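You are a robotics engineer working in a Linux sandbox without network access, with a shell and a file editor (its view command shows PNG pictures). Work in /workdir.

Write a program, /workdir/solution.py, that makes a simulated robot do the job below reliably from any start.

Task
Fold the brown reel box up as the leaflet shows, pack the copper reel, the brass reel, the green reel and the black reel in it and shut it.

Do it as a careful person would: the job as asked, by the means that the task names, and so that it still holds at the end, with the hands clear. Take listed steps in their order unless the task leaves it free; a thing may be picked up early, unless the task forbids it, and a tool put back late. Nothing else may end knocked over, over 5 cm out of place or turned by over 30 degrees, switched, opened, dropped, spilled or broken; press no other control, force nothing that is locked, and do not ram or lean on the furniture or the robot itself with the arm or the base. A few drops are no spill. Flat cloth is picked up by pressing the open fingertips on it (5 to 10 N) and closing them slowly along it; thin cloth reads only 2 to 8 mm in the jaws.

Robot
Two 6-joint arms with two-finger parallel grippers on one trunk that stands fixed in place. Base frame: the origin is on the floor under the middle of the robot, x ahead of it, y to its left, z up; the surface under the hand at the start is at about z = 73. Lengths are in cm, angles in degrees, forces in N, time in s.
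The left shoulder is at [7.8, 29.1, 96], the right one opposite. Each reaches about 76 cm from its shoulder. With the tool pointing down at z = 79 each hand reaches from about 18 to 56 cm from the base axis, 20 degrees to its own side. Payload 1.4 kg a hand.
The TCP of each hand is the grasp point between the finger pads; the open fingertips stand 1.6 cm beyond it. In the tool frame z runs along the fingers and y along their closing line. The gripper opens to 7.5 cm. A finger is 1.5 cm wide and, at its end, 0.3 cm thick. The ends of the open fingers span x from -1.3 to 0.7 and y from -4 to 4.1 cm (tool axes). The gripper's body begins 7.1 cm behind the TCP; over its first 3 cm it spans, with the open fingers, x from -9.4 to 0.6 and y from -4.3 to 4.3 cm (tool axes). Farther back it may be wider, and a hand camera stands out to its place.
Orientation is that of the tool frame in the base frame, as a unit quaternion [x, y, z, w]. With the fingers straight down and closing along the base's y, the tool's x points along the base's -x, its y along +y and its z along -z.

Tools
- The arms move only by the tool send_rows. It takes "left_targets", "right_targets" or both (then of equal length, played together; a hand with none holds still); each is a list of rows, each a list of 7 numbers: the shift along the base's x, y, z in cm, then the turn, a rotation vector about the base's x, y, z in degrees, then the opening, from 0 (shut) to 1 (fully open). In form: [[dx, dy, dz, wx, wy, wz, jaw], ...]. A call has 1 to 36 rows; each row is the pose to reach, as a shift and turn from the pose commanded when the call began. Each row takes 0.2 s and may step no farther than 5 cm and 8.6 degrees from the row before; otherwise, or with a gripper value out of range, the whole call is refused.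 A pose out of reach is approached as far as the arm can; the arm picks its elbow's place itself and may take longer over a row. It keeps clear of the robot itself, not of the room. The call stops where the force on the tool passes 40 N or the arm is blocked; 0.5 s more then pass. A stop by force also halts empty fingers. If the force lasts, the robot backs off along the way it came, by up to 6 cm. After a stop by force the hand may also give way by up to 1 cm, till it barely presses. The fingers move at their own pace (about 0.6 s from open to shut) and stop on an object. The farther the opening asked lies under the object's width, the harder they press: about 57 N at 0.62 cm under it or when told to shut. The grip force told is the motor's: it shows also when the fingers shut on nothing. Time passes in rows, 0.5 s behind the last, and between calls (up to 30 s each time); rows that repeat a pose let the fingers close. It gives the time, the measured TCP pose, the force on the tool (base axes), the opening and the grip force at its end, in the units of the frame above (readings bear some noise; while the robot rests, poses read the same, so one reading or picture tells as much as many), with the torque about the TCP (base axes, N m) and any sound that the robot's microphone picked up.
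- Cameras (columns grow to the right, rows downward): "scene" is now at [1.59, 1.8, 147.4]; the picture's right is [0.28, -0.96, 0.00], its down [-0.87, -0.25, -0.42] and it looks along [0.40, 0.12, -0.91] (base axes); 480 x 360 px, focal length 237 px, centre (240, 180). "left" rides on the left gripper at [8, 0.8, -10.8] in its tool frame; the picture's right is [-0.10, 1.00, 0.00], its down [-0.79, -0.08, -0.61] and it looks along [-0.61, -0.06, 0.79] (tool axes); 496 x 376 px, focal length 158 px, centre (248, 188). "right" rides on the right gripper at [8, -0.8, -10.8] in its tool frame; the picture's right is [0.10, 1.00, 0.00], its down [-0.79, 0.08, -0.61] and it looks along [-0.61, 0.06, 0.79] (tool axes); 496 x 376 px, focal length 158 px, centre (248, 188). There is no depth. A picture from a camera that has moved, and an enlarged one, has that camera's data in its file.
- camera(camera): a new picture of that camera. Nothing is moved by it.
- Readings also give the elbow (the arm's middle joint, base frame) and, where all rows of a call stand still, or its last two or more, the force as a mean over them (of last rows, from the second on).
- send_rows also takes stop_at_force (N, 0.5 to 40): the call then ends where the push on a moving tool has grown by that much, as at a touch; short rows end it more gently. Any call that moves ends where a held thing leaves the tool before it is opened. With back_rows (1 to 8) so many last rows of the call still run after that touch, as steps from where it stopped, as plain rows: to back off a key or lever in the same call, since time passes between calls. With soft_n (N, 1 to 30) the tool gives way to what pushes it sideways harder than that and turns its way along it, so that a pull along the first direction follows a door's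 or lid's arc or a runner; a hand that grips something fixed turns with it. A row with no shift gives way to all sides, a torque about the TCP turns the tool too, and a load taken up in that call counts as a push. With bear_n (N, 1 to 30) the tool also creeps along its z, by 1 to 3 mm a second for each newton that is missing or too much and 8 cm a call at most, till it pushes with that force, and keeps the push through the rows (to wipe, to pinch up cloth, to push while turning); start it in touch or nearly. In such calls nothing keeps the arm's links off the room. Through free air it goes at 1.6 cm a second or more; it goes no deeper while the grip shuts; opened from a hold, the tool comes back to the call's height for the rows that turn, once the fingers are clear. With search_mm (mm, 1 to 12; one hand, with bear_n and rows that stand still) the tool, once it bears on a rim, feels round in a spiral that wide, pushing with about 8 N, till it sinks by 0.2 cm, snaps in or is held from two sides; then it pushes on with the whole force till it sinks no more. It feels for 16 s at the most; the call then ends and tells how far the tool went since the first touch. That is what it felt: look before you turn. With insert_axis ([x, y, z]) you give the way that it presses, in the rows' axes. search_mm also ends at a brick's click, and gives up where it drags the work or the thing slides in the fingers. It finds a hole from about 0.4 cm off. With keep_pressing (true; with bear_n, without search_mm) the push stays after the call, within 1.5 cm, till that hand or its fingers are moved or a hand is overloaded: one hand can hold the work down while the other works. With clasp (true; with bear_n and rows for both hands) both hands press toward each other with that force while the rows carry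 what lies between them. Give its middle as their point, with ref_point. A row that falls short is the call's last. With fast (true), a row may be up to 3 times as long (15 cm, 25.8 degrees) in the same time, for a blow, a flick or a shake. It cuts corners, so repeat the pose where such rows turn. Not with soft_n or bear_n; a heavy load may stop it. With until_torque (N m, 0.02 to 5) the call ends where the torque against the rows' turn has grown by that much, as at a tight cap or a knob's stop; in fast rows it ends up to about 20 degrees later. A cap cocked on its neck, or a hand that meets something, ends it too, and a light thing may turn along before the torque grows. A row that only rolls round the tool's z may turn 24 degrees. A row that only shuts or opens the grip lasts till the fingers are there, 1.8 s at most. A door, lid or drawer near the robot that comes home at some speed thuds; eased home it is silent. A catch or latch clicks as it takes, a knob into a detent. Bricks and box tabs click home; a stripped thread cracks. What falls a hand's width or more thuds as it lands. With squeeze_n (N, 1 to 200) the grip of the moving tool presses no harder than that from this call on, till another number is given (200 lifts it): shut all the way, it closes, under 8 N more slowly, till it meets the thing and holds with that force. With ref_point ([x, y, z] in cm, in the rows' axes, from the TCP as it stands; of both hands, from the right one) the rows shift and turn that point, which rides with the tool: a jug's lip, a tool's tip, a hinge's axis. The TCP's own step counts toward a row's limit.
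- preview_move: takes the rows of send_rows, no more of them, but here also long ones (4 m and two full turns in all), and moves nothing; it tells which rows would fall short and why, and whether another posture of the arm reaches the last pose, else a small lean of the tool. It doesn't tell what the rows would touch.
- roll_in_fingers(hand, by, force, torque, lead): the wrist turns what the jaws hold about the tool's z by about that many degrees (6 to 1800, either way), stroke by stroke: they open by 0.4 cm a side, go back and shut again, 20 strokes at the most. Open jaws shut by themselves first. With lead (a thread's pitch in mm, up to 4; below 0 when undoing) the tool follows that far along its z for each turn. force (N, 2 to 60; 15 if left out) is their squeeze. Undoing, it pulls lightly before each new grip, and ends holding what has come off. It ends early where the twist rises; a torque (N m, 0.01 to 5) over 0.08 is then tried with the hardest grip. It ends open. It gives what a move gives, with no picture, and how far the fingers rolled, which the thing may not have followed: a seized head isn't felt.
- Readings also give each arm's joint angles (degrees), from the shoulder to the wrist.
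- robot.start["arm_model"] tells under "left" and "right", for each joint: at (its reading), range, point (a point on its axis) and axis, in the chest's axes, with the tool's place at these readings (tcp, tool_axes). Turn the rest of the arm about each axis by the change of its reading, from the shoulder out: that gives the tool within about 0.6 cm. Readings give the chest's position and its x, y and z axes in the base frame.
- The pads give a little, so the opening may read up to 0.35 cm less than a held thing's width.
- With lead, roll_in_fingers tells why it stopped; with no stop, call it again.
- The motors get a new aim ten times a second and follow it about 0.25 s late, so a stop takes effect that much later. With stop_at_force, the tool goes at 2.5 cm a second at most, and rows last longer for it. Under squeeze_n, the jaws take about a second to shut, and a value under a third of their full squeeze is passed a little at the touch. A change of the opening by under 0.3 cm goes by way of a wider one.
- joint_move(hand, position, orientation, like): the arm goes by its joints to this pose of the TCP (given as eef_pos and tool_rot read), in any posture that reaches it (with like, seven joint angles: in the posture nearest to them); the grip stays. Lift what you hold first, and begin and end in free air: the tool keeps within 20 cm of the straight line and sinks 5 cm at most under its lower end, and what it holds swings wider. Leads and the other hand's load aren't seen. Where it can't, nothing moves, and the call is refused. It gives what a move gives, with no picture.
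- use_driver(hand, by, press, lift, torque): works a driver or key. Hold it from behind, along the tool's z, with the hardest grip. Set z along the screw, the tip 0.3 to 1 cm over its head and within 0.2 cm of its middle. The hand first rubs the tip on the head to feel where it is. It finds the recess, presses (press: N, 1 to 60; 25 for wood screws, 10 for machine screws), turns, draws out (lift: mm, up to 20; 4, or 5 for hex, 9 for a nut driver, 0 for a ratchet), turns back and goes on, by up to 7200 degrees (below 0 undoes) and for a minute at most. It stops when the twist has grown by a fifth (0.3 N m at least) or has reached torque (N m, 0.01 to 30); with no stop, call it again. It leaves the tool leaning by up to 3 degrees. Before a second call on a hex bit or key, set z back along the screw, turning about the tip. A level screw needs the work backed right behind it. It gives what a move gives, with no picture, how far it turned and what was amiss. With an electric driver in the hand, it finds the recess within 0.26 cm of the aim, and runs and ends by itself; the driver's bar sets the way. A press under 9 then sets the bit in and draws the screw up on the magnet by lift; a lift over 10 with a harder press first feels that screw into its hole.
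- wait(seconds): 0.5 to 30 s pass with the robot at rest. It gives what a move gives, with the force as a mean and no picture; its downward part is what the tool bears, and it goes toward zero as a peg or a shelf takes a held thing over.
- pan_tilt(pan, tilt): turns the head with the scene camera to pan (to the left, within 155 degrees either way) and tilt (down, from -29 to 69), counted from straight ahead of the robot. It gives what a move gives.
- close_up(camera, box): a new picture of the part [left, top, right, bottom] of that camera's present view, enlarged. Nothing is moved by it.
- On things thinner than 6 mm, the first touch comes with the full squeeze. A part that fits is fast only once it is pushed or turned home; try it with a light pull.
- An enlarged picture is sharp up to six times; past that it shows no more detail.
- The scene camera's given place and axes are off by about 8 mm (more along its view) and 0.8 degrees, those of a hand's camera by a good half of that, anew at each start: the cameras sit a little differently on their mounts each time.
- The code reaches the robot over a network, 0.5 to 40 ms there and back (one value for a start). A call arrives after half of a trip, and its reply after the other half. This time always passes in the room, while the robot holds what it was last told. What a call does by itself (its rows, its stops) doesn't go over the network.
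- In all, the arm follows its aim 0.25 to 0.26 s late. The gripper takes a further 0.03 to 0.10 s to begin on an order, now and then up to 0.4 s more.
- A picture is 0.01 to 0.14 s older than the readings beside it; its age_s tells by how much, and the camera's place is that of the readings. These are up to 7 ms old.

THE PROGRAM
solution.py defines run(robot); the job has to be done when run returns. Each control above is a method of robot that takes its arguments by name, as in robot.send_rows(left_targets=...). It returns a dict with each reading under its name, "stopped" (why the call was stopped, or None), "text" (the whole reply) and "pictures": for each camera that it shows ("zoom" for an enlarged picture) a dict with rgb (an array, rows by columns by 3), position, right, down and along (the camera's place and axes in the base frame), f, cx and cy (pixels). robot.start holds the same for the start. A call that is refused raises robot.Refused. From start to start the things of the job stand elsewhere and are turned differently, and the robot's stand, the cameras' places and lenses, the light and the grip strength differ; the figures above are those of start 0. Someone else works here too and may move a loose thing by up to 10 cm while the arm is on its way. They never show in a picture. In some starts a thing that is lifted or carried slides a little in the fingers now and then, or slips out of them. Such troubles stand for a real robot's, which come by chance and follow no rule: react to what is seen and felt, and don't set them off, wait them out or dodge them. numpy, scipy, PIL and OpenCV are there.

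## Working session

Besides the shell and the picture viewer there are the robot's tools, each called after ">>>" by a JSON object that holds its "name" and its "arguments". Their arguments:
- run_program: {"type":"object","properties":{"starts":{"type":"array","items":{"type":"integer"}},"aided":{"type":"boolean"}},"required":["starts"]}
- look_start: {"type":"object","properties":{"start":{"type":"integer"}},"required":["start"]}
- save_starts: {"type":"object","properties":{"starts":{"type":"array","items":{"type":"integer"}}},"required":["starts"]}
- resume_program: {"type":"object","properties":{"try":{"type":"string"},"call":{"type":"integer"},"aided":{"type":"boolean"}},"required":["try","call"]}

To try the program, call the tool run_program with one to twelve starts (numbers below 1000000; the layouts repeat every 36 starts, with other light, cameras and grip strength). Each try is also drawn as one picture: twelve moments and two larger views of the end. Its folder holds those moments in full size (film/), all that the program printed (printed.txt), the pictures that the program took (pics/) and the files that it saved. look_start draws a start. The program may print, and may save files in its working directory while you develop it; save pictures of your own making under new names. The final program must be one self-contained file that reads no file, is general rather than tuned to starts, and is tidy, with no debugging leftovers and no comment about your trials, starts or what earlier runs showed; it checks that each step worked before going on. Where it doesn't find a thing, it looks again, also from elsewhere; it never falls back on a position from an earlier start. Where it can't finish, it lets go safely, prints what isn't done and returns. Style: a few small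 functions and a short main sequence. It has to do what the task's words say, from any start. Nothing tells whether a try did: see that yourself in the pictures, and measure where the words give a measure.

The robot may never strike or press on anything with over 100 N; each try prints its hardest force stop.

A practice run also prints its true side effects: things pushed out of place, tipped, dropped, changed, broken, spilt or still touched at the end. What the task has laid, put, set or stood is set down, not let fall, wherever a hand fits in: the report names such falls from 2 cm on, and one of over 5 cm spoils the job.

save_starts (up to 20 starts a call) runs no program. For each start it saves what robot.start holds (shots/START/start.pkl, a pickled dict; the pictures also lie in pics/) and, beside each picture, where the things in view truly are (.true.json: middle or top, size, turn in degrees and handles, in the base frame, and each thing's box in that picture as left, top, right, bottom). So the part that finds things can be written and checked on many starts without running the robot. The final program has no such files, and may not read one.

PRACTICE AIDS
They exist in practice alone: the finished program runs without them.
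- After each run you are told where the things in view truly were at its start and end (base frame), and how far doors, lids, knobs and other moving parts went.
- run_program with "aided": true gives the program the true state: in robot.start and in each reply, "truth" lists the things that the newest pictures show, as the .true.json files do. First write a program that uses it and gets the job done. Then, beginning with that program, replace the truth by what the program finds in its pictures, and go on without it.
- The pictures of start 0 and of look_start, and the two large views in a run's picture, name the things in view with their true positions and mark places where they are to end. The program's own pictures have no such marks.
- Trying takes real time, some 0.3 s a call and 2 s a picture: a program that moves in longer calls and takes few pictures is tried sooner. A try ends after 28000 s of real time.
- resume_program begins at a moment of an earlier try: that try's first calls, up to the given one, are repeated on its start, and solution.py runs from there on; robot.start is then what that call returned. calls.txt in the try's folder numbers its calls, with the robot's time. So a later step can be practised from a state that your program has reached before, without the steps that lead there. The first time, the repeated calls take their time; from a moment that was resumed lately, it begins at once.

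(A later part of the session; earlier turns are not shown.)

View /workdir/pics/m.png

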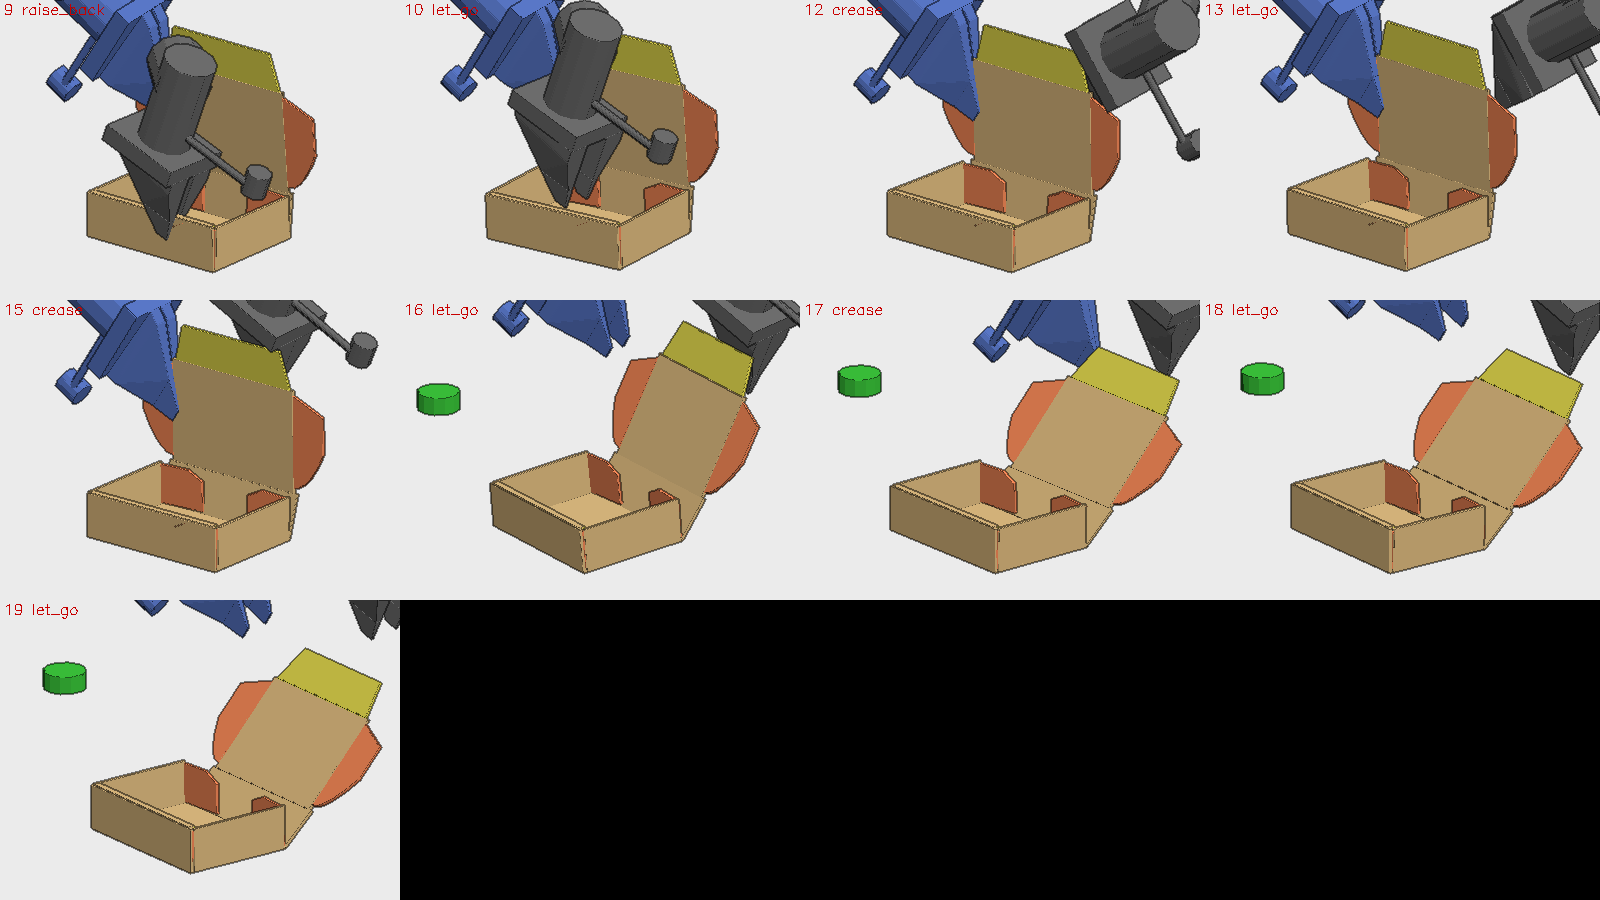

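```bash
cd /workdir && ls -la . src dev tools loc exp && cat src/10_core.py
```

```text
.:
total 88
drwxr-xr-x 11 agent agent  4096 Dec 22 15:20 .
drwxr-xr-x 22 root  root   4096 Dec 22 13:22 ..
drwxr-xr-x  2 agent agent  4096 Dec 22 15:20 dev
drwxr-xr-x  2 agent agent  4096 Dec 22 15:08 exp
drwxr-xr-x  2 agent agent  4096 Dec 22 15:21 loc
drwxr-xr-x  2 agent agent  4096 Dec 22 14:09 pics
drwxr-xr-x 32 agent agent  4096 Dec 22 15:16 runs
drwxr-xr-x 38 agent agent  4096 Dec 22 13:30 shots
-rw-r--r--  1 agent agent 14262 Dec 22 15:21 sim.py
-rw-r--r--  1 agent agent 17645 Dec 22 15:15 solution.py
drwxr-xr-x  2 agent agent  4096 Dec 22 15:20 src
drwxr-xr-x  3 agent agent  4096 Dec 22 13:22 start0
drwxr-xr-x  2 agent agent  4096 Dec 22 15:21 tools

dev:
total 16
drwxr-xr-x  2 agent agent 4096 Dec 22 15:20 .
drwxr-xr-x 11 agent agent 4096 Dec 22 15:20 ..
-rw-r--r--  1 agent agent 5211 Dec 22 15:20 harness.py

exp:
total 68
drwxr-xr-x  2 agent agent  4096 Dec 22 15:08 .
drwxr-xr-x 11 agent agent  4096 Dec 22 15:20 ..
-rw-r--r--  1 agent agent  1262 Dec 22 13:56 e1.py
-rw-r--r--  1 agent agent   668 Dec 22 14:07 e2.py
-rw-r--r--  1 agent agent   654 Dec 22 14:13 e3.py
-rw-r--r--  1 agent agent  1074 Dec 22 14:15 e4.py
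-rw-r--r--  1 agent agent   306 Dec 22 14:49 e5.py
-rw-r--r--  1 agent agent  1000 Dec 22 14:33 e6.py
-rw-r--r--  1 agent agent   438 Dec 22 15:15 e7.py
-rw-r--r--  1 agent agent   307 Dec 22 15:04 e8.py
-rw-r--r--  1 agent agent   447 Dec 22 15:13 e9.py
-rw-r--r--  1 agent agent  7477 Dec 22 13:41 lib0.py
-rw-r--r--  1 agent agent 11068 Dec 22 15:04 lib1.py
-rw-r--r--  1 agent agent  3340 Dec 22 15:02 st.py

loc:
total 32
drwxr-xr-x  2 agent agent 4096 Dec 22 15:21 .
drwxr-xr-x 11 agent agent 4096 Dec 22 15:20 ..
-rw-r--r--  1 agent agent  244 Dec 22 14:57 t1.py
-rw-r--r--  1 agent agent  253 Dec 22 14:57 t2.py
-rw-r--r--  1 agent agent  470 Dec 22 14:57 t3.py
-rw-r--r--  1 agent agent  819 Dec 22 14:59 t4.py
-rw-r--r--  1 agent agent  472 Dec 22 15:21 u1.py
-rw-r--r--  1 agent agent  541 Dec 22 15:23 u2.py

src:
total 32
drwxr-xr-x  2 agent agent  4096 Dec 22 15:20 .
drwxr-xr-x 11 agent agent  4096 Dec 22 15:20 ..
-rw-r--r--  1 agent agent 10245 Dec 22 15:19 10_core.py
-rw-r--r--  1 agent agent  2098 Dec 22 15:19 20_blank.py
-rw-r--r--  1 agent agent  7134 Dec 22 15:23 50_fold.py

tools:
total 60
drwxr-xr-x  2 agent agent 4096 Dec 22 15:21 .
drwxr-xr-x 11 agent agent 4096 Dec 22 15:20 ..
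-rw-r--r--  1 agent agent 2912 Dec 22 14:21 cal.py
-rw-r--r--  1 agent agent 1099 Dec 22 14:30 cal2.py
-rw-r--r--  1 agent agent  553 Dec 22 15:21 ed.py
-rw-r--r--  1 agent agent  783 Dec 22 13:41 fitk.py
-rw-r--r--  1 agent agent  875 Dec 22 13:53 forces.py
-rw-r--r--  1 agent agent 1255 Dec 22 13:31 geom.py
-rwxr-xr-x  1 agent agent   62 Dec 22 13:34 last.sh
-rw-r--r--  1 agent agent  622 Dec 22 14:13 mk.py
-rw-r--r--  1 agent agent  787 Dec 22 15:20 mk2.py
-rw-r--r--  1 agent agent  852 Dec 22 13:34 mont.py
-rw-r--r--  1 agent agent  733 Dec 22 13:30 overview.py
-rw-r--r--  1 agent agent 1889 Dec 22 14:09 rect.py
-rw-r--r--  1 agent agent  782 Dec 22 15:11 top.py
"""Folds the reel box from its flat blank, packs the four reels and shuts the lid.

Lengths are in cm, angles in degrees, forces in N. The box frame lies on the table under the middle
of the box's floor: u points to the lid, v to the left, z up. A hand is LEFT (+1) or RIGHT (-1).
"""
import cv2
import numpy as np
from scipy.ndimage import map_coordinates
from scipy.optimize import least_squares
from scipy.spatial.transform import Rotation

LEFT, RIGHT = 1, -1
HANDS = {LEFT: "left", RIGHT: "right"}
TABLE = 73.0


class GiveUp(Exception):
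    """A step could not be done."""


# ---------------------------------------------------------------- geometry

def sin(angle):
    return np.sin(np.radians(angle))


def cos(angle):
    return np.cos(np.radians(angle))


def turn(x=0.0, y=0.0, z=0.0):
    return cv2.Rodrigues(np.radians([x, y, z], dtype=float))[0]


def rotvec(matrix):
    return Rotation.from_matrix(matrix).as_rotvec(degrees=True)


def tool(yaw=0.0, ahead=0.0, left=0.0):
    """The tool pointing down, turned by yaw, its top leaning ahead and to the left."""
    return turn(-left, ahead) @ turn(z=yaw) @ np.diag([-1.0, 1.0, -1.0])


class Frame:
    """A place and a turn in the robot's base frame."""

    def __init__(self, origin, axes=np.eye(3)):
        self.origin, self.axes = np.array(origin, float), axes

    def point(self, local):
        return self.origin + np.asarray(local, float) @ self.axes.T

    def local(self, point):
        return (np.asarray(point, float) - self.origin) @ self.axes

    def hinged(self, pivot, rotation):
        return Frame(self.point(pivot - rotation @ pivot), self.axes @ rotation)

    def key(self, tip, axes=tool(), gap=0.0, finger=0, push=(0, 0, 0), pace=4.5):
        """A waypoint for the tip of one finger (+1 or -1 along the tool's y, 0 for between both).

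        push is the force that it exerts there, pace the way per row that leads there.
        """
        axes = self.axes @ axes
        top = -axes[:, 2]
        lean = top[:2] * np.degrees(np.arccos(min(top[2], 1.0))) / max(np.hypot(*top[:2]), 1e-9)
        closing = turn(lean[1], -lean[0]) @ axes[:, 1]
        yaw = np.degrees(np.arctan2(-closing[0], closing[1]))
        return np.r_[self.point(tip), yaw, lean, gap, finger, self.axes @ push, pace]


WORLD = Frame([0, 0, TABLE])
TIP, TURN, GAP, FINGER, PUSH, PACE = slice(0, 3), slice(3, 6), 6, 7, slice(8, 11), 11


# ---------------------------------------------------------------- the arms

JOINTS = [0, 1, 3, 4, 5, 6]
STIFFNESS = np.array([80, 80, 80, 10, 10, 10.0])              # N m per radian
FRICTION_LAG = np.radians([0.36, 0.8, 0.56, 0.4, 0.72, 0.4])
SAG = np.radians([0, 1.2, 1.5, 4, 6, 0])                      # per metre of the hand's lever
HAND_CENTRE = np.array([-4.0, 0.0, -11.0])


class Arm:
    """One soft arm: its kinematics, and the command that brings it to a waypoint."""

    def __init__(self, name, start):
        model, chest = start["arm_model"][name], np.array(start["chest position"])
        self.name = name
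        self.zero = np.radians(model["at"])[JOINTS]
        self.limits = np.radians(model["range"])[JOINTS].T
        self.points = np.array(model["point"])[JOINTS] + chest
        self.axes = np.array(model["axis"])[JOINTS]
        self.tcp = Frame(model["tcp"] + chest, turn(*rotvec(np.array(model["tool_axes"]).T)))
        self.offsets = np.zeros(6)
        self.restart(start, start[name + "_gripper_width"])

    def joints(self, reading):
        return np.radians(reading[self.name + "_joint angles"])[JOINTS]

    def restart(self, reading, gap):
        """Takes the measured pose as the commanded one."""
        self.command = Frame(reading[self.name + "_eef_pos"],
                             Rotation.from_quat(reading[self.name + "_tool_rot"]).as_matrix())
        self.q, self.drag = self.joints(reading), np.zeros(6)
        true = self.true_pose(self.q)
        self.key = Frame(true.point([-0.15, 0, 1.6])).key([0, 0, 0], true.axes, gap)

    def forward(self, q):
        """The tool's frame and its Jacobian (metres)."""
        link, axes, points = Frame([0, 0, 0]), [], []
        for axis, point, angle in zip(self.axes, self.points, np.degrees(q - self.zero)):
            axes.append(link.axes @ axis)
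            points.append(link.point(point))
            link = link.hinged(point, turn(*axis * angle))
        pose = Frame(link.point(self.tcp.origin), link.axes @ self.tcp.axes)
        return pose, np.vstack([np.cross(axes, pose.origin - points).T / 100, np.transpose(axes)])

    def inverse(self, goal, q):
        for _ in range(30):
            pose, jacobian = self.forward(q)
            miss = np.r_[(goal.origin - pose.origin) / 100, np.radians(rotvec(goal.axes @ pose.axes.T))]
            if abs(miss).max() < 1e-4:
                break
            step = np.linalg.solve(jacobian.T @ jacobian + 1e-5 * np.eye(6), jacobian.T @ miss)
            q = q + step * min(1, 0.4 / abs(step).max())
            q[2] = max(q[2], 0.3)
        return q

    def error(self, q):
        """How far the joints truly stand from their readings."""
        pose, jacobian = self.forward(q)
        weight = np.r_[0, 0, -1, np.cross(pose.axes @ HAND_CENTRE, [0, 0, -1]) / 100]
        return self.offsets + SAG * (jacobian.T @ weight)

    def true_pose(self, q):
        return self.forward(q + self.error(q))[0]

    def aim(self, key):
        """The command under which the fingertip reaches the waypoint and pushes as asked."""
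        axes = tool(*key[TURN])
        lever = axes @ [-0.15, key[FINGER] * key[GAP] / 2, 1.6]
        q = self.inverse(Frame(key[TIP] - lever, axes), self.q)
        self.drag = np.clip(self.drag + (q - self.q) / np.radians(0.4), -1, 1)
        self.q = q
        torque = self.forward(q)[1].T @ np.r_[key[PUSH], np.cross(lever, key[PUSH]) / 100]
        q = q - self.error(q) + torque / STIFFNESS + FRICTION_LAG * self.drag
        return self.forward(np.clip(q, self.limits[0] + 0.02, self.limits[1] - 0.02))[0]


def rows_between(a, b):
    """How many rows the way from one waypoint to the next takes."""
    way = np.linalg.norm(b[TIP] - a[TIP]) + abs(b[FINGER] * b[GAP] - a[FINGER] * a[GAP]) / 4
    swing = np.linalg.norm(rotvec(tool(*b[TURN]) @ tool(*a[TURN]).T))
    load = np.linalg.norm(b[PUSH] - a[PUSH])
    return int(np.ceil(max(way / b[PACE], max(swing, abs(b[3] - a[3])) / min(7.5, 4 * b[PACE]), load / 6, 1) - 1e-6))


def pieces(a, b):
    """Into how many rows a step of the command has to be cut."""
    return int(max(np.linalg.norm(b.origin - a.origin) / 4.9, np.linalg.norm(rotvec(b.axes @ a.axes.T)) / 8.5)) + 1


def blend(a, b, share):
    return Frame(a.origin + (b.origin - a.origin) * share, turn(*rotvec(b.axes @ a.axes.T) * share) @ a.axes)


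class Hands:
    """Moves both arms through waypoints."""

    def __init__(self, robot):
        self.robot, self.reading = robot, robot.start
        self.arms = {hand: Arm(name, robot.start) for hand, name in HANDS.items()}

    def width(self, hand):
        return self.reading[HANDS[hand] + "_gripper_width"]

    def commands(self, paths):
        """Row by row, the commanded pose and opening of each hand."""
        arms = {hand: self.arms[hand] for hand in paths}
        last = {hand: arm.command for hand, arm in arms.items()}
        for index in range(max(map(len, paths.values()))):
            goals = {hand: path[min(index, len(path) - 1)] for hand, path in paths.items()}
            count = max(rows_between(arms[hand].key, goals[hand]) for hand in arms)
            for share in np.arange(1, count + 1) / count:
                keys = {hand: arm.key + (goals[hand] - arm.key) * share for hand, arm in arms.items()}
                aims = {hand: arm.aim(keys[hand]) for hand, arm in arms.items()}
                cuts = max(pieces(last[hand], aims[hand]) for hand in arms)
                for cut in range(1, cuts + 1):
                    yield {hand: (blend(last[hand], aims[hand], cut / cuts), keys[hand][GAP]) for hand in arms}
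                last = aims
            for hand, arm in arms.items():
                arm.key = goals[hand]

    def move_both(self, paths, **options):
        """Plays the waypoints of one or both hands together. Tells whether they got through."""
        steps = list(self.commands(paths))
        for first in range(0, len(steps), 36):
            part, targets = steps[first:first + 36], {}
            for hand in paths:
                begin = self.arms[hand].command
                targets[HANDS[hand] + "_targets"] = [
                    np.r_[pose.origin - begin.origin, rotvec(pose.axes @ begin.axes.T), np.clip(gap / 7.5, 0, 1)].tolist()
                    for pose, gap in (step[hand] for step in part)]
                self.arms[hand].command = part[-1][hand][0]
            self.reading = self.robot.send_rows(**targets, **options)
            if self.reading["stopped"] or "out of reach" in self.reading["text"]:
                for hand in paths:
                    self.arms[hand].restart(self.reading, min(self.width(hand), part[0][hand][1]))
                return False
        return True

    def move(self, hand, *path, **options):
        return self.move_both({hand: path}, **options)

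    def anchor(self, hand):
        """Sets the commanded pose anew, as stops and releases shift it unseen."""
        arm = self.arms[hand]
        try:
            self.reading = self.robot.joint_move(
                hand=arm.name, position=arm.command.origin.tolist(), like=self.reading[arm.name + "_joint angles"],
                orientation=Rotation.from_matrix(arm.command.axes).as_quat().tolist())
        except self.robot.Refused:
            pass

    def wait(self, seconds):
        self.reading = self.robot.wait(seconds=seconds)

    def eased(self, hand, gap=None, back=0.0, rise=0.0):
        """The hand's last waypoint without its push, drawn back along the fingers and raised."""
        key = self.arms[hand].key.copy()
        key[TIP] += np.array([0, 0, rise]) - back * tool(*key[TURN])[:, 2]
        key[PUSH], key[PACE] = 0, 3
        key[GAP] = key[GAP] if gap is None else gap
        return key


def parked(hand, gap=7.5):
    return WORLD.key([30, 30 * hand, 17], gap=gap)
```

```bash
cd /workdir && cat src/20_blank.py src/50_fold.py dev/harness.py tools/mk2.py
```

```text
# ---------------------------------------------------------------- the blank

CARD = 0.3
SIDE, EAR, WALL = 9.15, 6.32, 5.1
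FRONT, TOP, INNER, FRONT_EDGE = -6.67, -11.78, -12.45, -17.3
BACK, LID, FLAP, FLAP_EDGE, WING = 6.64, 11.76, 24.05, 28.45, 8.7


def strip(near, far, half, far_half=None):
    return [(near, -half), (near, half), (far, far_half or half), (far, -(far_half or half))]


def make_panels():
    """Each panel's parent, a point on its crease, the crease's axis and its outline in the flat blank."""
    panels = {"floor": (None, (0, 0), (0, 0), strip(FRONT, BACK, SIDE)),
              "front": ("floor", (FRONT, 0), (0, 1), strip(FRONT, TOP, 9.2)),
              "top": ("front", (TOP, 0), (0, 1), strip(TOP, INNER, 8.8)),
              "inner": ("top", (INNER, 0), (0, 1), strip(INNER, FRONT_EDGE, 8.8, 8.5)),
              "back": ("floor", (BACK, 0), (0, -1), strip(BACK, LID, SIDE)),
              "lid": ("back", (LID, 0), (0, -1), strip(LID, FLAP, WING)),
              "flap": ("lid", (FLAP, 0), (0, -1), strip(FLAP, FLAP_EDGE, 8.2, 7))}
    side = np.array([(-EAR, SIDE), (EAR, SIDE), (EAR, SIDE + WALL), (-EAR, SIDE + WALL)])
    ear = np.array([(EAR, 9.5), (EAR, 14), (10.3, 14), (12.25, 12.97), (12.25, 9.5)])
    wing = np.array([(23.5, WING), (12.45, WING), (12.65, 9.6), (13.15, 10.3), (13.95, 11.05), (15.5, 12.1),
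                     (17.3, 12.97), (21.8, 12.97)])
    for hand in HANDS:
        panels["side", hand] = ("floor", (0, SIDE * hand), (hand, 0), side * [1, hand])
        panels["wing", hand] = ("lid", (LID, WING * hand), (hand, 0), wing * [1, hand])
        for end in (-1, 1):
            panels["ear", hand, end] = (("side", hand), (EAR * end, 0), (0, -end), ear * [end, hand])
    return panels


PANELS = make_panels()


def panel_frame(box, name, folds):
    """The frame that carries the flat blank's coordinates along with a panel."""
    parent, pivot, axis, _ = PANELS[name]
    if parent is None:
        return box
    return panel_frame(box, parent, folds).hinged(np.r_[pivot, CARD / 2], turn(*np.multiply(axis, folds.get(name, 0))))


# ---------------------------------------------------------------- folding

def pin_floor(box, hand):
    """Waypoints that set the shut fingertips on the box's floor and hold it down."""
    u, v, axes = -2.5, 3.5 * hand, tool(0, 0, 25 * hand)
    return [box.key([u, v, 8], axes), box.key([u, v, 1.3], axes),
            box.key([u, v, CARD], axes, push=(0, 0, -3), pace=0.35), box.key([u, v, CARD], axes, push=(0, -2 * hand, -21))]


def start_side(hands, box, hand):
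    """Lifts a side off the table: one fingertip stands on the floor, the other pad takes the edge up."""
    def standing(height, lean, gap, force, pace=1):
        return box.key([-1, 11.3 * hand, height], tool(0, 0, lean * hand), gap, 0, (0, 0, -force), pace)

    def rocking(lean, gap, force):
        return box.key([-1, 8.35 * hand, CARD], tool(0, 0, lean * hand), gap, -hand, (0, 0, -force), 1)

    hands.move_both({-hand: [parked(-hand)], hand: [
        standing(8, 3, 7.4, 0, 4.5), standing(1.2, 3, 7.4, 0, 4.5), standing(0.15, 3.5, 7.4, 3, 0.35),
        standing(0.15, 3.5, 7.4, 18), standing(0.15, 3.5, 6.9, 18), standing(0.15, 3.2, 6.4, 19),
        standing(0.15, 2.6, 6, 20), standing(0.15, 2, 5.6, 20), standing(0.15, 2, 5.6, 20)]}, squeeze_n=15)
    hands.move(hand, rocking(-3, 5.2, 20), rocking(-12, 4.8, 20), rocking(-24, 4.3, 19))
    hands.move(hand, rocking(-14, 4.3, 2))
    hands.move(hand, rocking(-12, 7, 0), standing(4, 0, 7.4, 0, 3), squeeze_n=200)
    hands.anchor(hand)


def raise_side(hands, box, hand):
    """Slips the shut fingers under the lifted side and folds it well past upright."""
    def at(out, height, inward=0.0, up=0.0, pace=1.2):
        return box.key([-1, (SIDE + out) * hand, height], tool(0, -5, 12 * hand), push=(0, -inward * hand, up), pace=pace)

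    def arc(angle, force, radius=3.9):
        return at(radius * cos(angle) + 0.5 * sin(angle), 0.15 + radius * sin(angle), force * sin(angle), force * cos(angle))

    hands.move_both({hand: [at(6.5, 4, pace=4), at(6.5, 1.2, pace=4), at(6.5, 0.25)], -hand: pin_floor(box, -hand)}, squeeze_n=200)
    hands.move(hand, at(5.2, 0.25, 3), at(4.9, 0.6, 7), at(4.2, 1.8, 6, 2), arc(60, 4), arc(90, 4), arc(115, 4),
               arc(140, 5), arc(150, 10, 4.3))
    hands.wait(5)
    hands.move(hand, arc(140, 3), arc(100, 0), at(3, 5, pace=3))


def fold_ear(hands, box, hand, end):
    """Grips the ear at the front (-1) or back (+1) end of a side and rolls it well past square."""
    most, dwell = (153, 5) if end > 0 else (142, 1.5)

    def at(angle, gap, height=2.8, lean=2):
        bearing = -hand * (angle if end > 0 else 180 - angle)
        axes = turn(z=np.clip(bearing, -most, most)) @ tool(0, -25 * (end < 0))
        side = Frame(box.point([EAR * end, SIDE * hand, 0.15]), box.axes @ turn(x=-lean * hand))
        return side.key([3.4 * cos(bearing), 3.4 * sin(bearing), height], axes, gap, pace=3)

    hands.move(hand, at(-10, 5, 7), at(-10, 5), at(5 - 5 * end, 2), *[at(15 - 15 * end, 0)] * 2)
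    hands.move(hand, *[at(angle, 0) for angle in np.linspace(45, most, 5)])
    hands.wait(dwell)
    hands.move(hand, at(most - 5, 1), at(130, 1.6), at(108, 2.5, 4), at(95, 3, 7))


def roll_front(hands, box):
    """The left hand holds the left side and tips the front up; the right one rolls it over the ears."""
    def tipped(angle):
        return box.hinged(np.array([BACK, 0, 0.15]), turn(y=angle))

    def hold(angle=0, gap=0, height=2.4, down=0, back=0, lean=8):
        side = tipped(angle).hinged(np.array([0, SIDE, 0.15]), turn(x=-lean))
        return side.key([3.2, SIDE, height], tool(0, -28), gap, push=(-back, 0, -down) @ box.axes.T @ side.axes, pace=3)

    def at(u, height, ahead=0.0, up=0.0, gap=0.0, lean=-10, tip=0, pace=1.5):
        axes = turn(y=-tip) @ tool(90, lean, -20)
        return tipped(tip).key([u, -2.5, height], axes, gap, -1, (ahead, 0, up), pace)

    def behind(angle, tip, force=2.5):
        return at(FRONT - 9.3 * cos(angle) - 0.5, 0.15 + 9.3 * sin(angle), force * sin(angle), force * cos(angle), tip=tip)

    def over(angle, gap):
        return at(-7 + 3.7 * sin(angle), 5.4 + 3.7 * cos(angle), 4 * max(cos(angle), 0), -7 * sin(angle), gap)

    hands.move_both({LEFT: [hold(0, 4, 8), hold(0, 4), hold(), hold(), hold()],
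                     RIGHT: [box.key([-9, -20, 16], tool(90, 0, -20))]})
    hands.move(LEFT, hold(10, down=3), hold(25, down=3), hold(45, down=3))
    hands.move(RIGHT, box.key([-12.5, -12, 20], tool(90, -10, -20)), at(-13, 20, pace=4), at(-12.5, 15, pace=3))
    hands.move_both({LEFT: [hold(45, down=4), hold(45, down=5, back=2), hold(30, down=5, back=2), hold(15, down=5, back=2),
                            hold(0, down=5, back=2), hold(-1.5, down=15, back=3, lean=0)],
                     RIGHT: [behind(15, 45), behind(35, 45), behind(55, 30), behind(70, 15), behind(82, 0)]})
    hands.move(RIGHT, over(20, 2), over(50, 5), over(80, 7), over(110, 7), over(135, 6), over(155, 4.5))
    hands.move(RIGHT, at(-5.3, 1.6, gap=2.5, lean=0), at(-5.85, 1.6, gap=1, lean=0), *[at(-6.3, 1.6, lean=0)] * 2)
    hands.move(LEFT, hold(lean=0))
    hands.move(LEFT, hold(gap=2.5, lean=0), hold(gap=2.5, lean=3), hold(0, 2.5, 8))
    hands.anchor(LEFT)


def raise_back(hands, box):
    """The left hand lifts the lid by its wing till the back wall stands, and grips it there."""
    def at(angle, v=10.8, gap=4.0, force=0.0, finger=1):
        tip = panel_frame(Frame([0, 0, 0]), "back", {"back": angle}).point([18, v, 0.15])
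        return box.key(tip, tool(-max(angle, 15), -6, 57), gap, finger, (-force * sin(angle), 0, force * cos(angle)), 3)

    hands.move(LEFT, box.key([12, 19, 9], tool(-15, -6, 40), 4), at(20, 15), at(6, 14.5), at(6),
               *[at(angle, force=2.5) for angle in (20, 40, 60, 75, 90)],
               at(90, 7.4, force=2), *[at(90, 7.4, 0, finger=0)] * 3)


def crease(hands, box, hand, hinge, outward, axes):
    """One finger rolls a wing or the flap of the upright lid round its crease; the jaws press it flat."""
    def at(angle, gap, force=0.0, radius=3.1, pace=1.5):
        along = np.multiply(outward, cos(angle)) + [-sin(angle), 0, 0]
        across = np.multiply(outward, -sin(angle)) + [-cos(angle), 0, 0]
        return box.key(hinge + radius * along, axes, gap, -hand, force * across, pace)

    hands.move(hand, at(-18, 0, radius=7.5, pace=4), at(-35, 0, radius=3.6), at(0, 0, 4), at(30, 2, 5), at(55, 5, 5),
               at(80, 6.5, 5), at(110, 6.5, 4), at(135, 5.5, 3), at(155, 3.5, 1), at(168, 1.5), *[at(177, 0)] * 2)


def let_go(hands, hand, gap, back, ahead=0.0):
    """Opens the jaws and draws the hand back along its fingers."""
    opened, away = hands.eased(hand, gap), hands.eased(hand, gap, back)
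    opened[FINGER] = away[FINGER] = ahead
    hands.move(hand, opened, opened, away)
    hands.anchor(hand)


def fold_wing(hands, box, hand):
    crease(hands, box, hand, np.array([BACK, WING * hand, 12.8]), [0, hand, 0], tool(-90 * hand, -6, 57 * hand))
    let_go(hands, hand, 4, 7, 0.5 * hand)


def fold_flap(hands, box):
    crease(hands, box, RIGHT, np.array([BACK, -3.5, 17.55]), [0, 0, 1], tool(90, 0, -25))

# ======== development harness (not part of the final program)
import sys,pickle,re,os
np.set_printoptions(precision=2,suppress=True,linewidth=200)
SH={'right side':'RS','left side':'LS','right front ear':'RF','left front ear':'LF','right back ear':'RB','left back ear':'LB','front wall':'FW','wall top':'WT','inner wall':'IW','back wall':'BW','lid':'LID','lid flap':'FL','right lid wing':'RW','left lid wing':'LW'}
LOG=None if 'LOCAL' in globals() else open('log.txt','w')
def log(*a):
    if not globals().get('QUIET'): print(*a,file=LOG,flush=True)
class Spy:
    def __init__(s,robot):
        s.robot=robot;s.start=robot.start;s.Refused=robot.Refused;s.T={};s.seen={};s.n=0;s.split=0;s.hands=None;s.last=None;s.take(s.start)
    def take(s,r):
        for t in r.get('truth',[]): s.T[t['name']]=t
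    def ang(s,k): return s.T['brown reel box '+{v:n for n,v in SH.items()}[k]]['now']
    def box(s):
        b=s.T['brown reel box'];return Frame([*b['centre'][:2],TABLE],turn(z=b['yaw']+90))
    def __getattr__(s,name):
        def call(**kw):
            f=sys._getframe(1)
            while f.f_code.co_name in('move','move_both','wait','<dictcomp>','<listcomp>'): f=f.f_back
            tag=f.f_code.co_name;T=[k for k in kw if k.endswith('_targets')]
            if not(s.split and name=='send_rows'): return s.one(name,kw,tag,True)
            n=len(kw[T[0]])
            for a in range(0,n,s.split):
                part={k:[[*np.subtract(r[:3],b[:3]).tolist(),*rotvec(turn(*r[3:6])@turn(*b[3:6]).T).tolist(),r[6]] for b in[kw[k][a-1] if a else [0]*6] for r in kw[k][a:a+s.split]] for k in T}
                r=s.one(name,{**kw,**part},f'{tag}.{a+s.split}',a+s.split>=n)
                if r['stopped']: break
            return r
        return call
    def one(s,name,kw,tag,end):
        try: r=getattr(s.robot,name)(**kw)
        except s.Refused as e: log('   REFUSED',name,tag,e);raise
        s.n+=1;s.take(r)
        if name not in('send_rows','wait'): return r
        t=f"#{s.n} {tag}{'(w)'*(name=='wait')} t={r['time_s']:.0f}"
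        if 'brown reel box' in s.T:
            b=s.T['brown reel box'];now=np.r_[b['centre'],b['yaw']+90,b['tilt']]-[0,0,73.1,0,0]
            if s.last is None or (abs(now-s.last)>[.25,.25,.25,1.5,1.5]).any(): s.last=now;t+=' box(%.1f,%.1f,%.1f;%.0f/%.0f)'%tuple(now)
        for k,v in SH.items():
            a=s.T.get('brown reel box '+k,{}).get('now',0)
            if abs(a-s.seen.get(v,0))>1.4: s.seen[v]=a;t+=f' {v}={a:.0f}'
        for h,n in HANDS.items():
            if n+'_targets' in kw and s.hands:
                A=s.hands.arms[h];w=r[n+'_gripper_width'];e=A.true_pose(A.joints(r)).point([-.15,A.key[FINGER]*w/2,1.6])-A.key[TIP]
                t+=f" |{n[0]}"+(' e%.1f,%.1f,%.1f'%tuple(e) if end and abs(e).max()>.35 else '')+f" F{np.linalg.norm(r[n+'_force']):.0f} w{w:.2f}"+(f"/{r[n+'_finger_force']:.0f}" if 1<r[n+'_finger_force'] and w>.1 else '')
        t+=''.join(' >>'+l[:170] for l in r['text'].split('\n') if not l.startswith(('left_','right_','chest','head','time_s','stops so far','left joints allow','right joints allow')))
        if BAD: t+=' !!'+BAD[-1];BAD.clear()
        log(t.replace('-0.0','0').replace('0.','.').replace('-.','-.') if 0 else t,s.robot.note(f'{s.n} {tag}') if 'LOCAL' in globals() else '')
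        return r
    def stage(s,name,*state):
        h=s.hands;h.robot=None;rd=h.reading;h.reading=None
        dump=lambda o:('@',type(o).__name__,dump(vars(o))) if type(o).__name__ in CLASSES else {k:dump(v) for k,v in o.items()} if isinstance(o,dict) else [dump(v) for v in o] if isinstance(o,list) else o
        if 'LOCAL' not in globals():
            with open('data.pkl','ab') as f: pickle.dump(dict(name=name,n=s.n,state=pickle.dumps((s.n,dump([h,*state]))).hex()),f)
        h.robot=s;h.reading=rd;log(f'== {name} (call {s.n})',' '.join(f'{k}={v:.0f}' for k,v in s.seen.items()))
    def load(s):
        def undo(o):
            if isinstance(o,tuple) and len(o)==3 and isinstance(o[0],str) and o[0]=='@': x=object.__new__(globals()[o[1]]);vars(x).update(undo(o[2]));return x
            return {k:undo(v) for k,v in o.items()} if isinstance(o,dict) else [undo(v) for v in o] if isinstance(o,list) else o
        s.n,st=pickle.loads(bytes.fromhex(STATE));st=undo(st);s.hands=st[0];s.hands.robot=s;s.hands.reading=s.start;return st
CLASSES=('Hands','Arm','Frame','Eyes','Box')
BAD=[];_aim=Arm.aim
def aim(s,key):
    r=_aim(s,key);p=s.forward(s.q)[0];d=np.linalg.norm(p.point([-.15,key[FINGER]*key[GAP]/2,1.6])-key[TIP])
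    if d>.3 or (s.q<s.limits[0]+.04).any() or (s.q>s.limits[1]-.04).any() or s.q[2]<.5: BAD.append(f'ik {s.name} {np.degrees(s.q).round().astype(int).tolist()} {d:.1f}')
    return r
Arm.aim=aim
OFFS0={-1:np.radians([.11,.07,-.79,.38,2.38,2.38]),1:np.radians([-.88,-.05,-.86,1.11,-.38,-1.])}
def zoom(spy,P,w=45):
    p=spy.camera(camera='scene')['pictures']['scene'] if not hasattr(zoom,'p') else zoom.p;zoom.p=p
    d=P-p['position'];c=np.array([p['cx'],p['cy']])+p['f']*np.array([d@p['right'],d@p['down']])/(d@p['along']);w=w*p['f']/np.linalg.norm(d);h=w*.75
    return spy.close_up(camera='scene',box=[int(c[0]-w/2),int(c[1]-h/2),int(c[0]+w/2),int(c[1]+h/2)])['pictures']['zoom']
# usage: mk2.py eN [run stage]  -> solution.py = src/* + harness + dev/eN.py (state of that stage embedded)
import sys,glob,pickle
def source(): return ''.join(open(f).read() for f in sorted(glob.glob('/workdir/src/*.py')))
def load(run):
    f=open(glob.glob(f'/workdir/runs/{run if "_" in run else "%03d_*"%int(run)}')[0]+'/data.pkl','rb');D=[]
    while True:
        try: D.append(pickle.load(f))
        except EOFError: return D
if __name__=='__main__':
    st=''
    if len(sys.argv)>2: d=[d for d in load(sys.argv[2]) if d['name']==sys.argv[3]][-1];st=d['state'];print('resume at call',d['n'])
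    open('/workdir/solution.py','w').write(source()+(open('/workdir/dev/harness.py').read()+f'STATE={st!r}\n'+open(f'/workdir/dev/{sys.argv[1]}.py').read() if len(sys.argv)>1 else ''))
```

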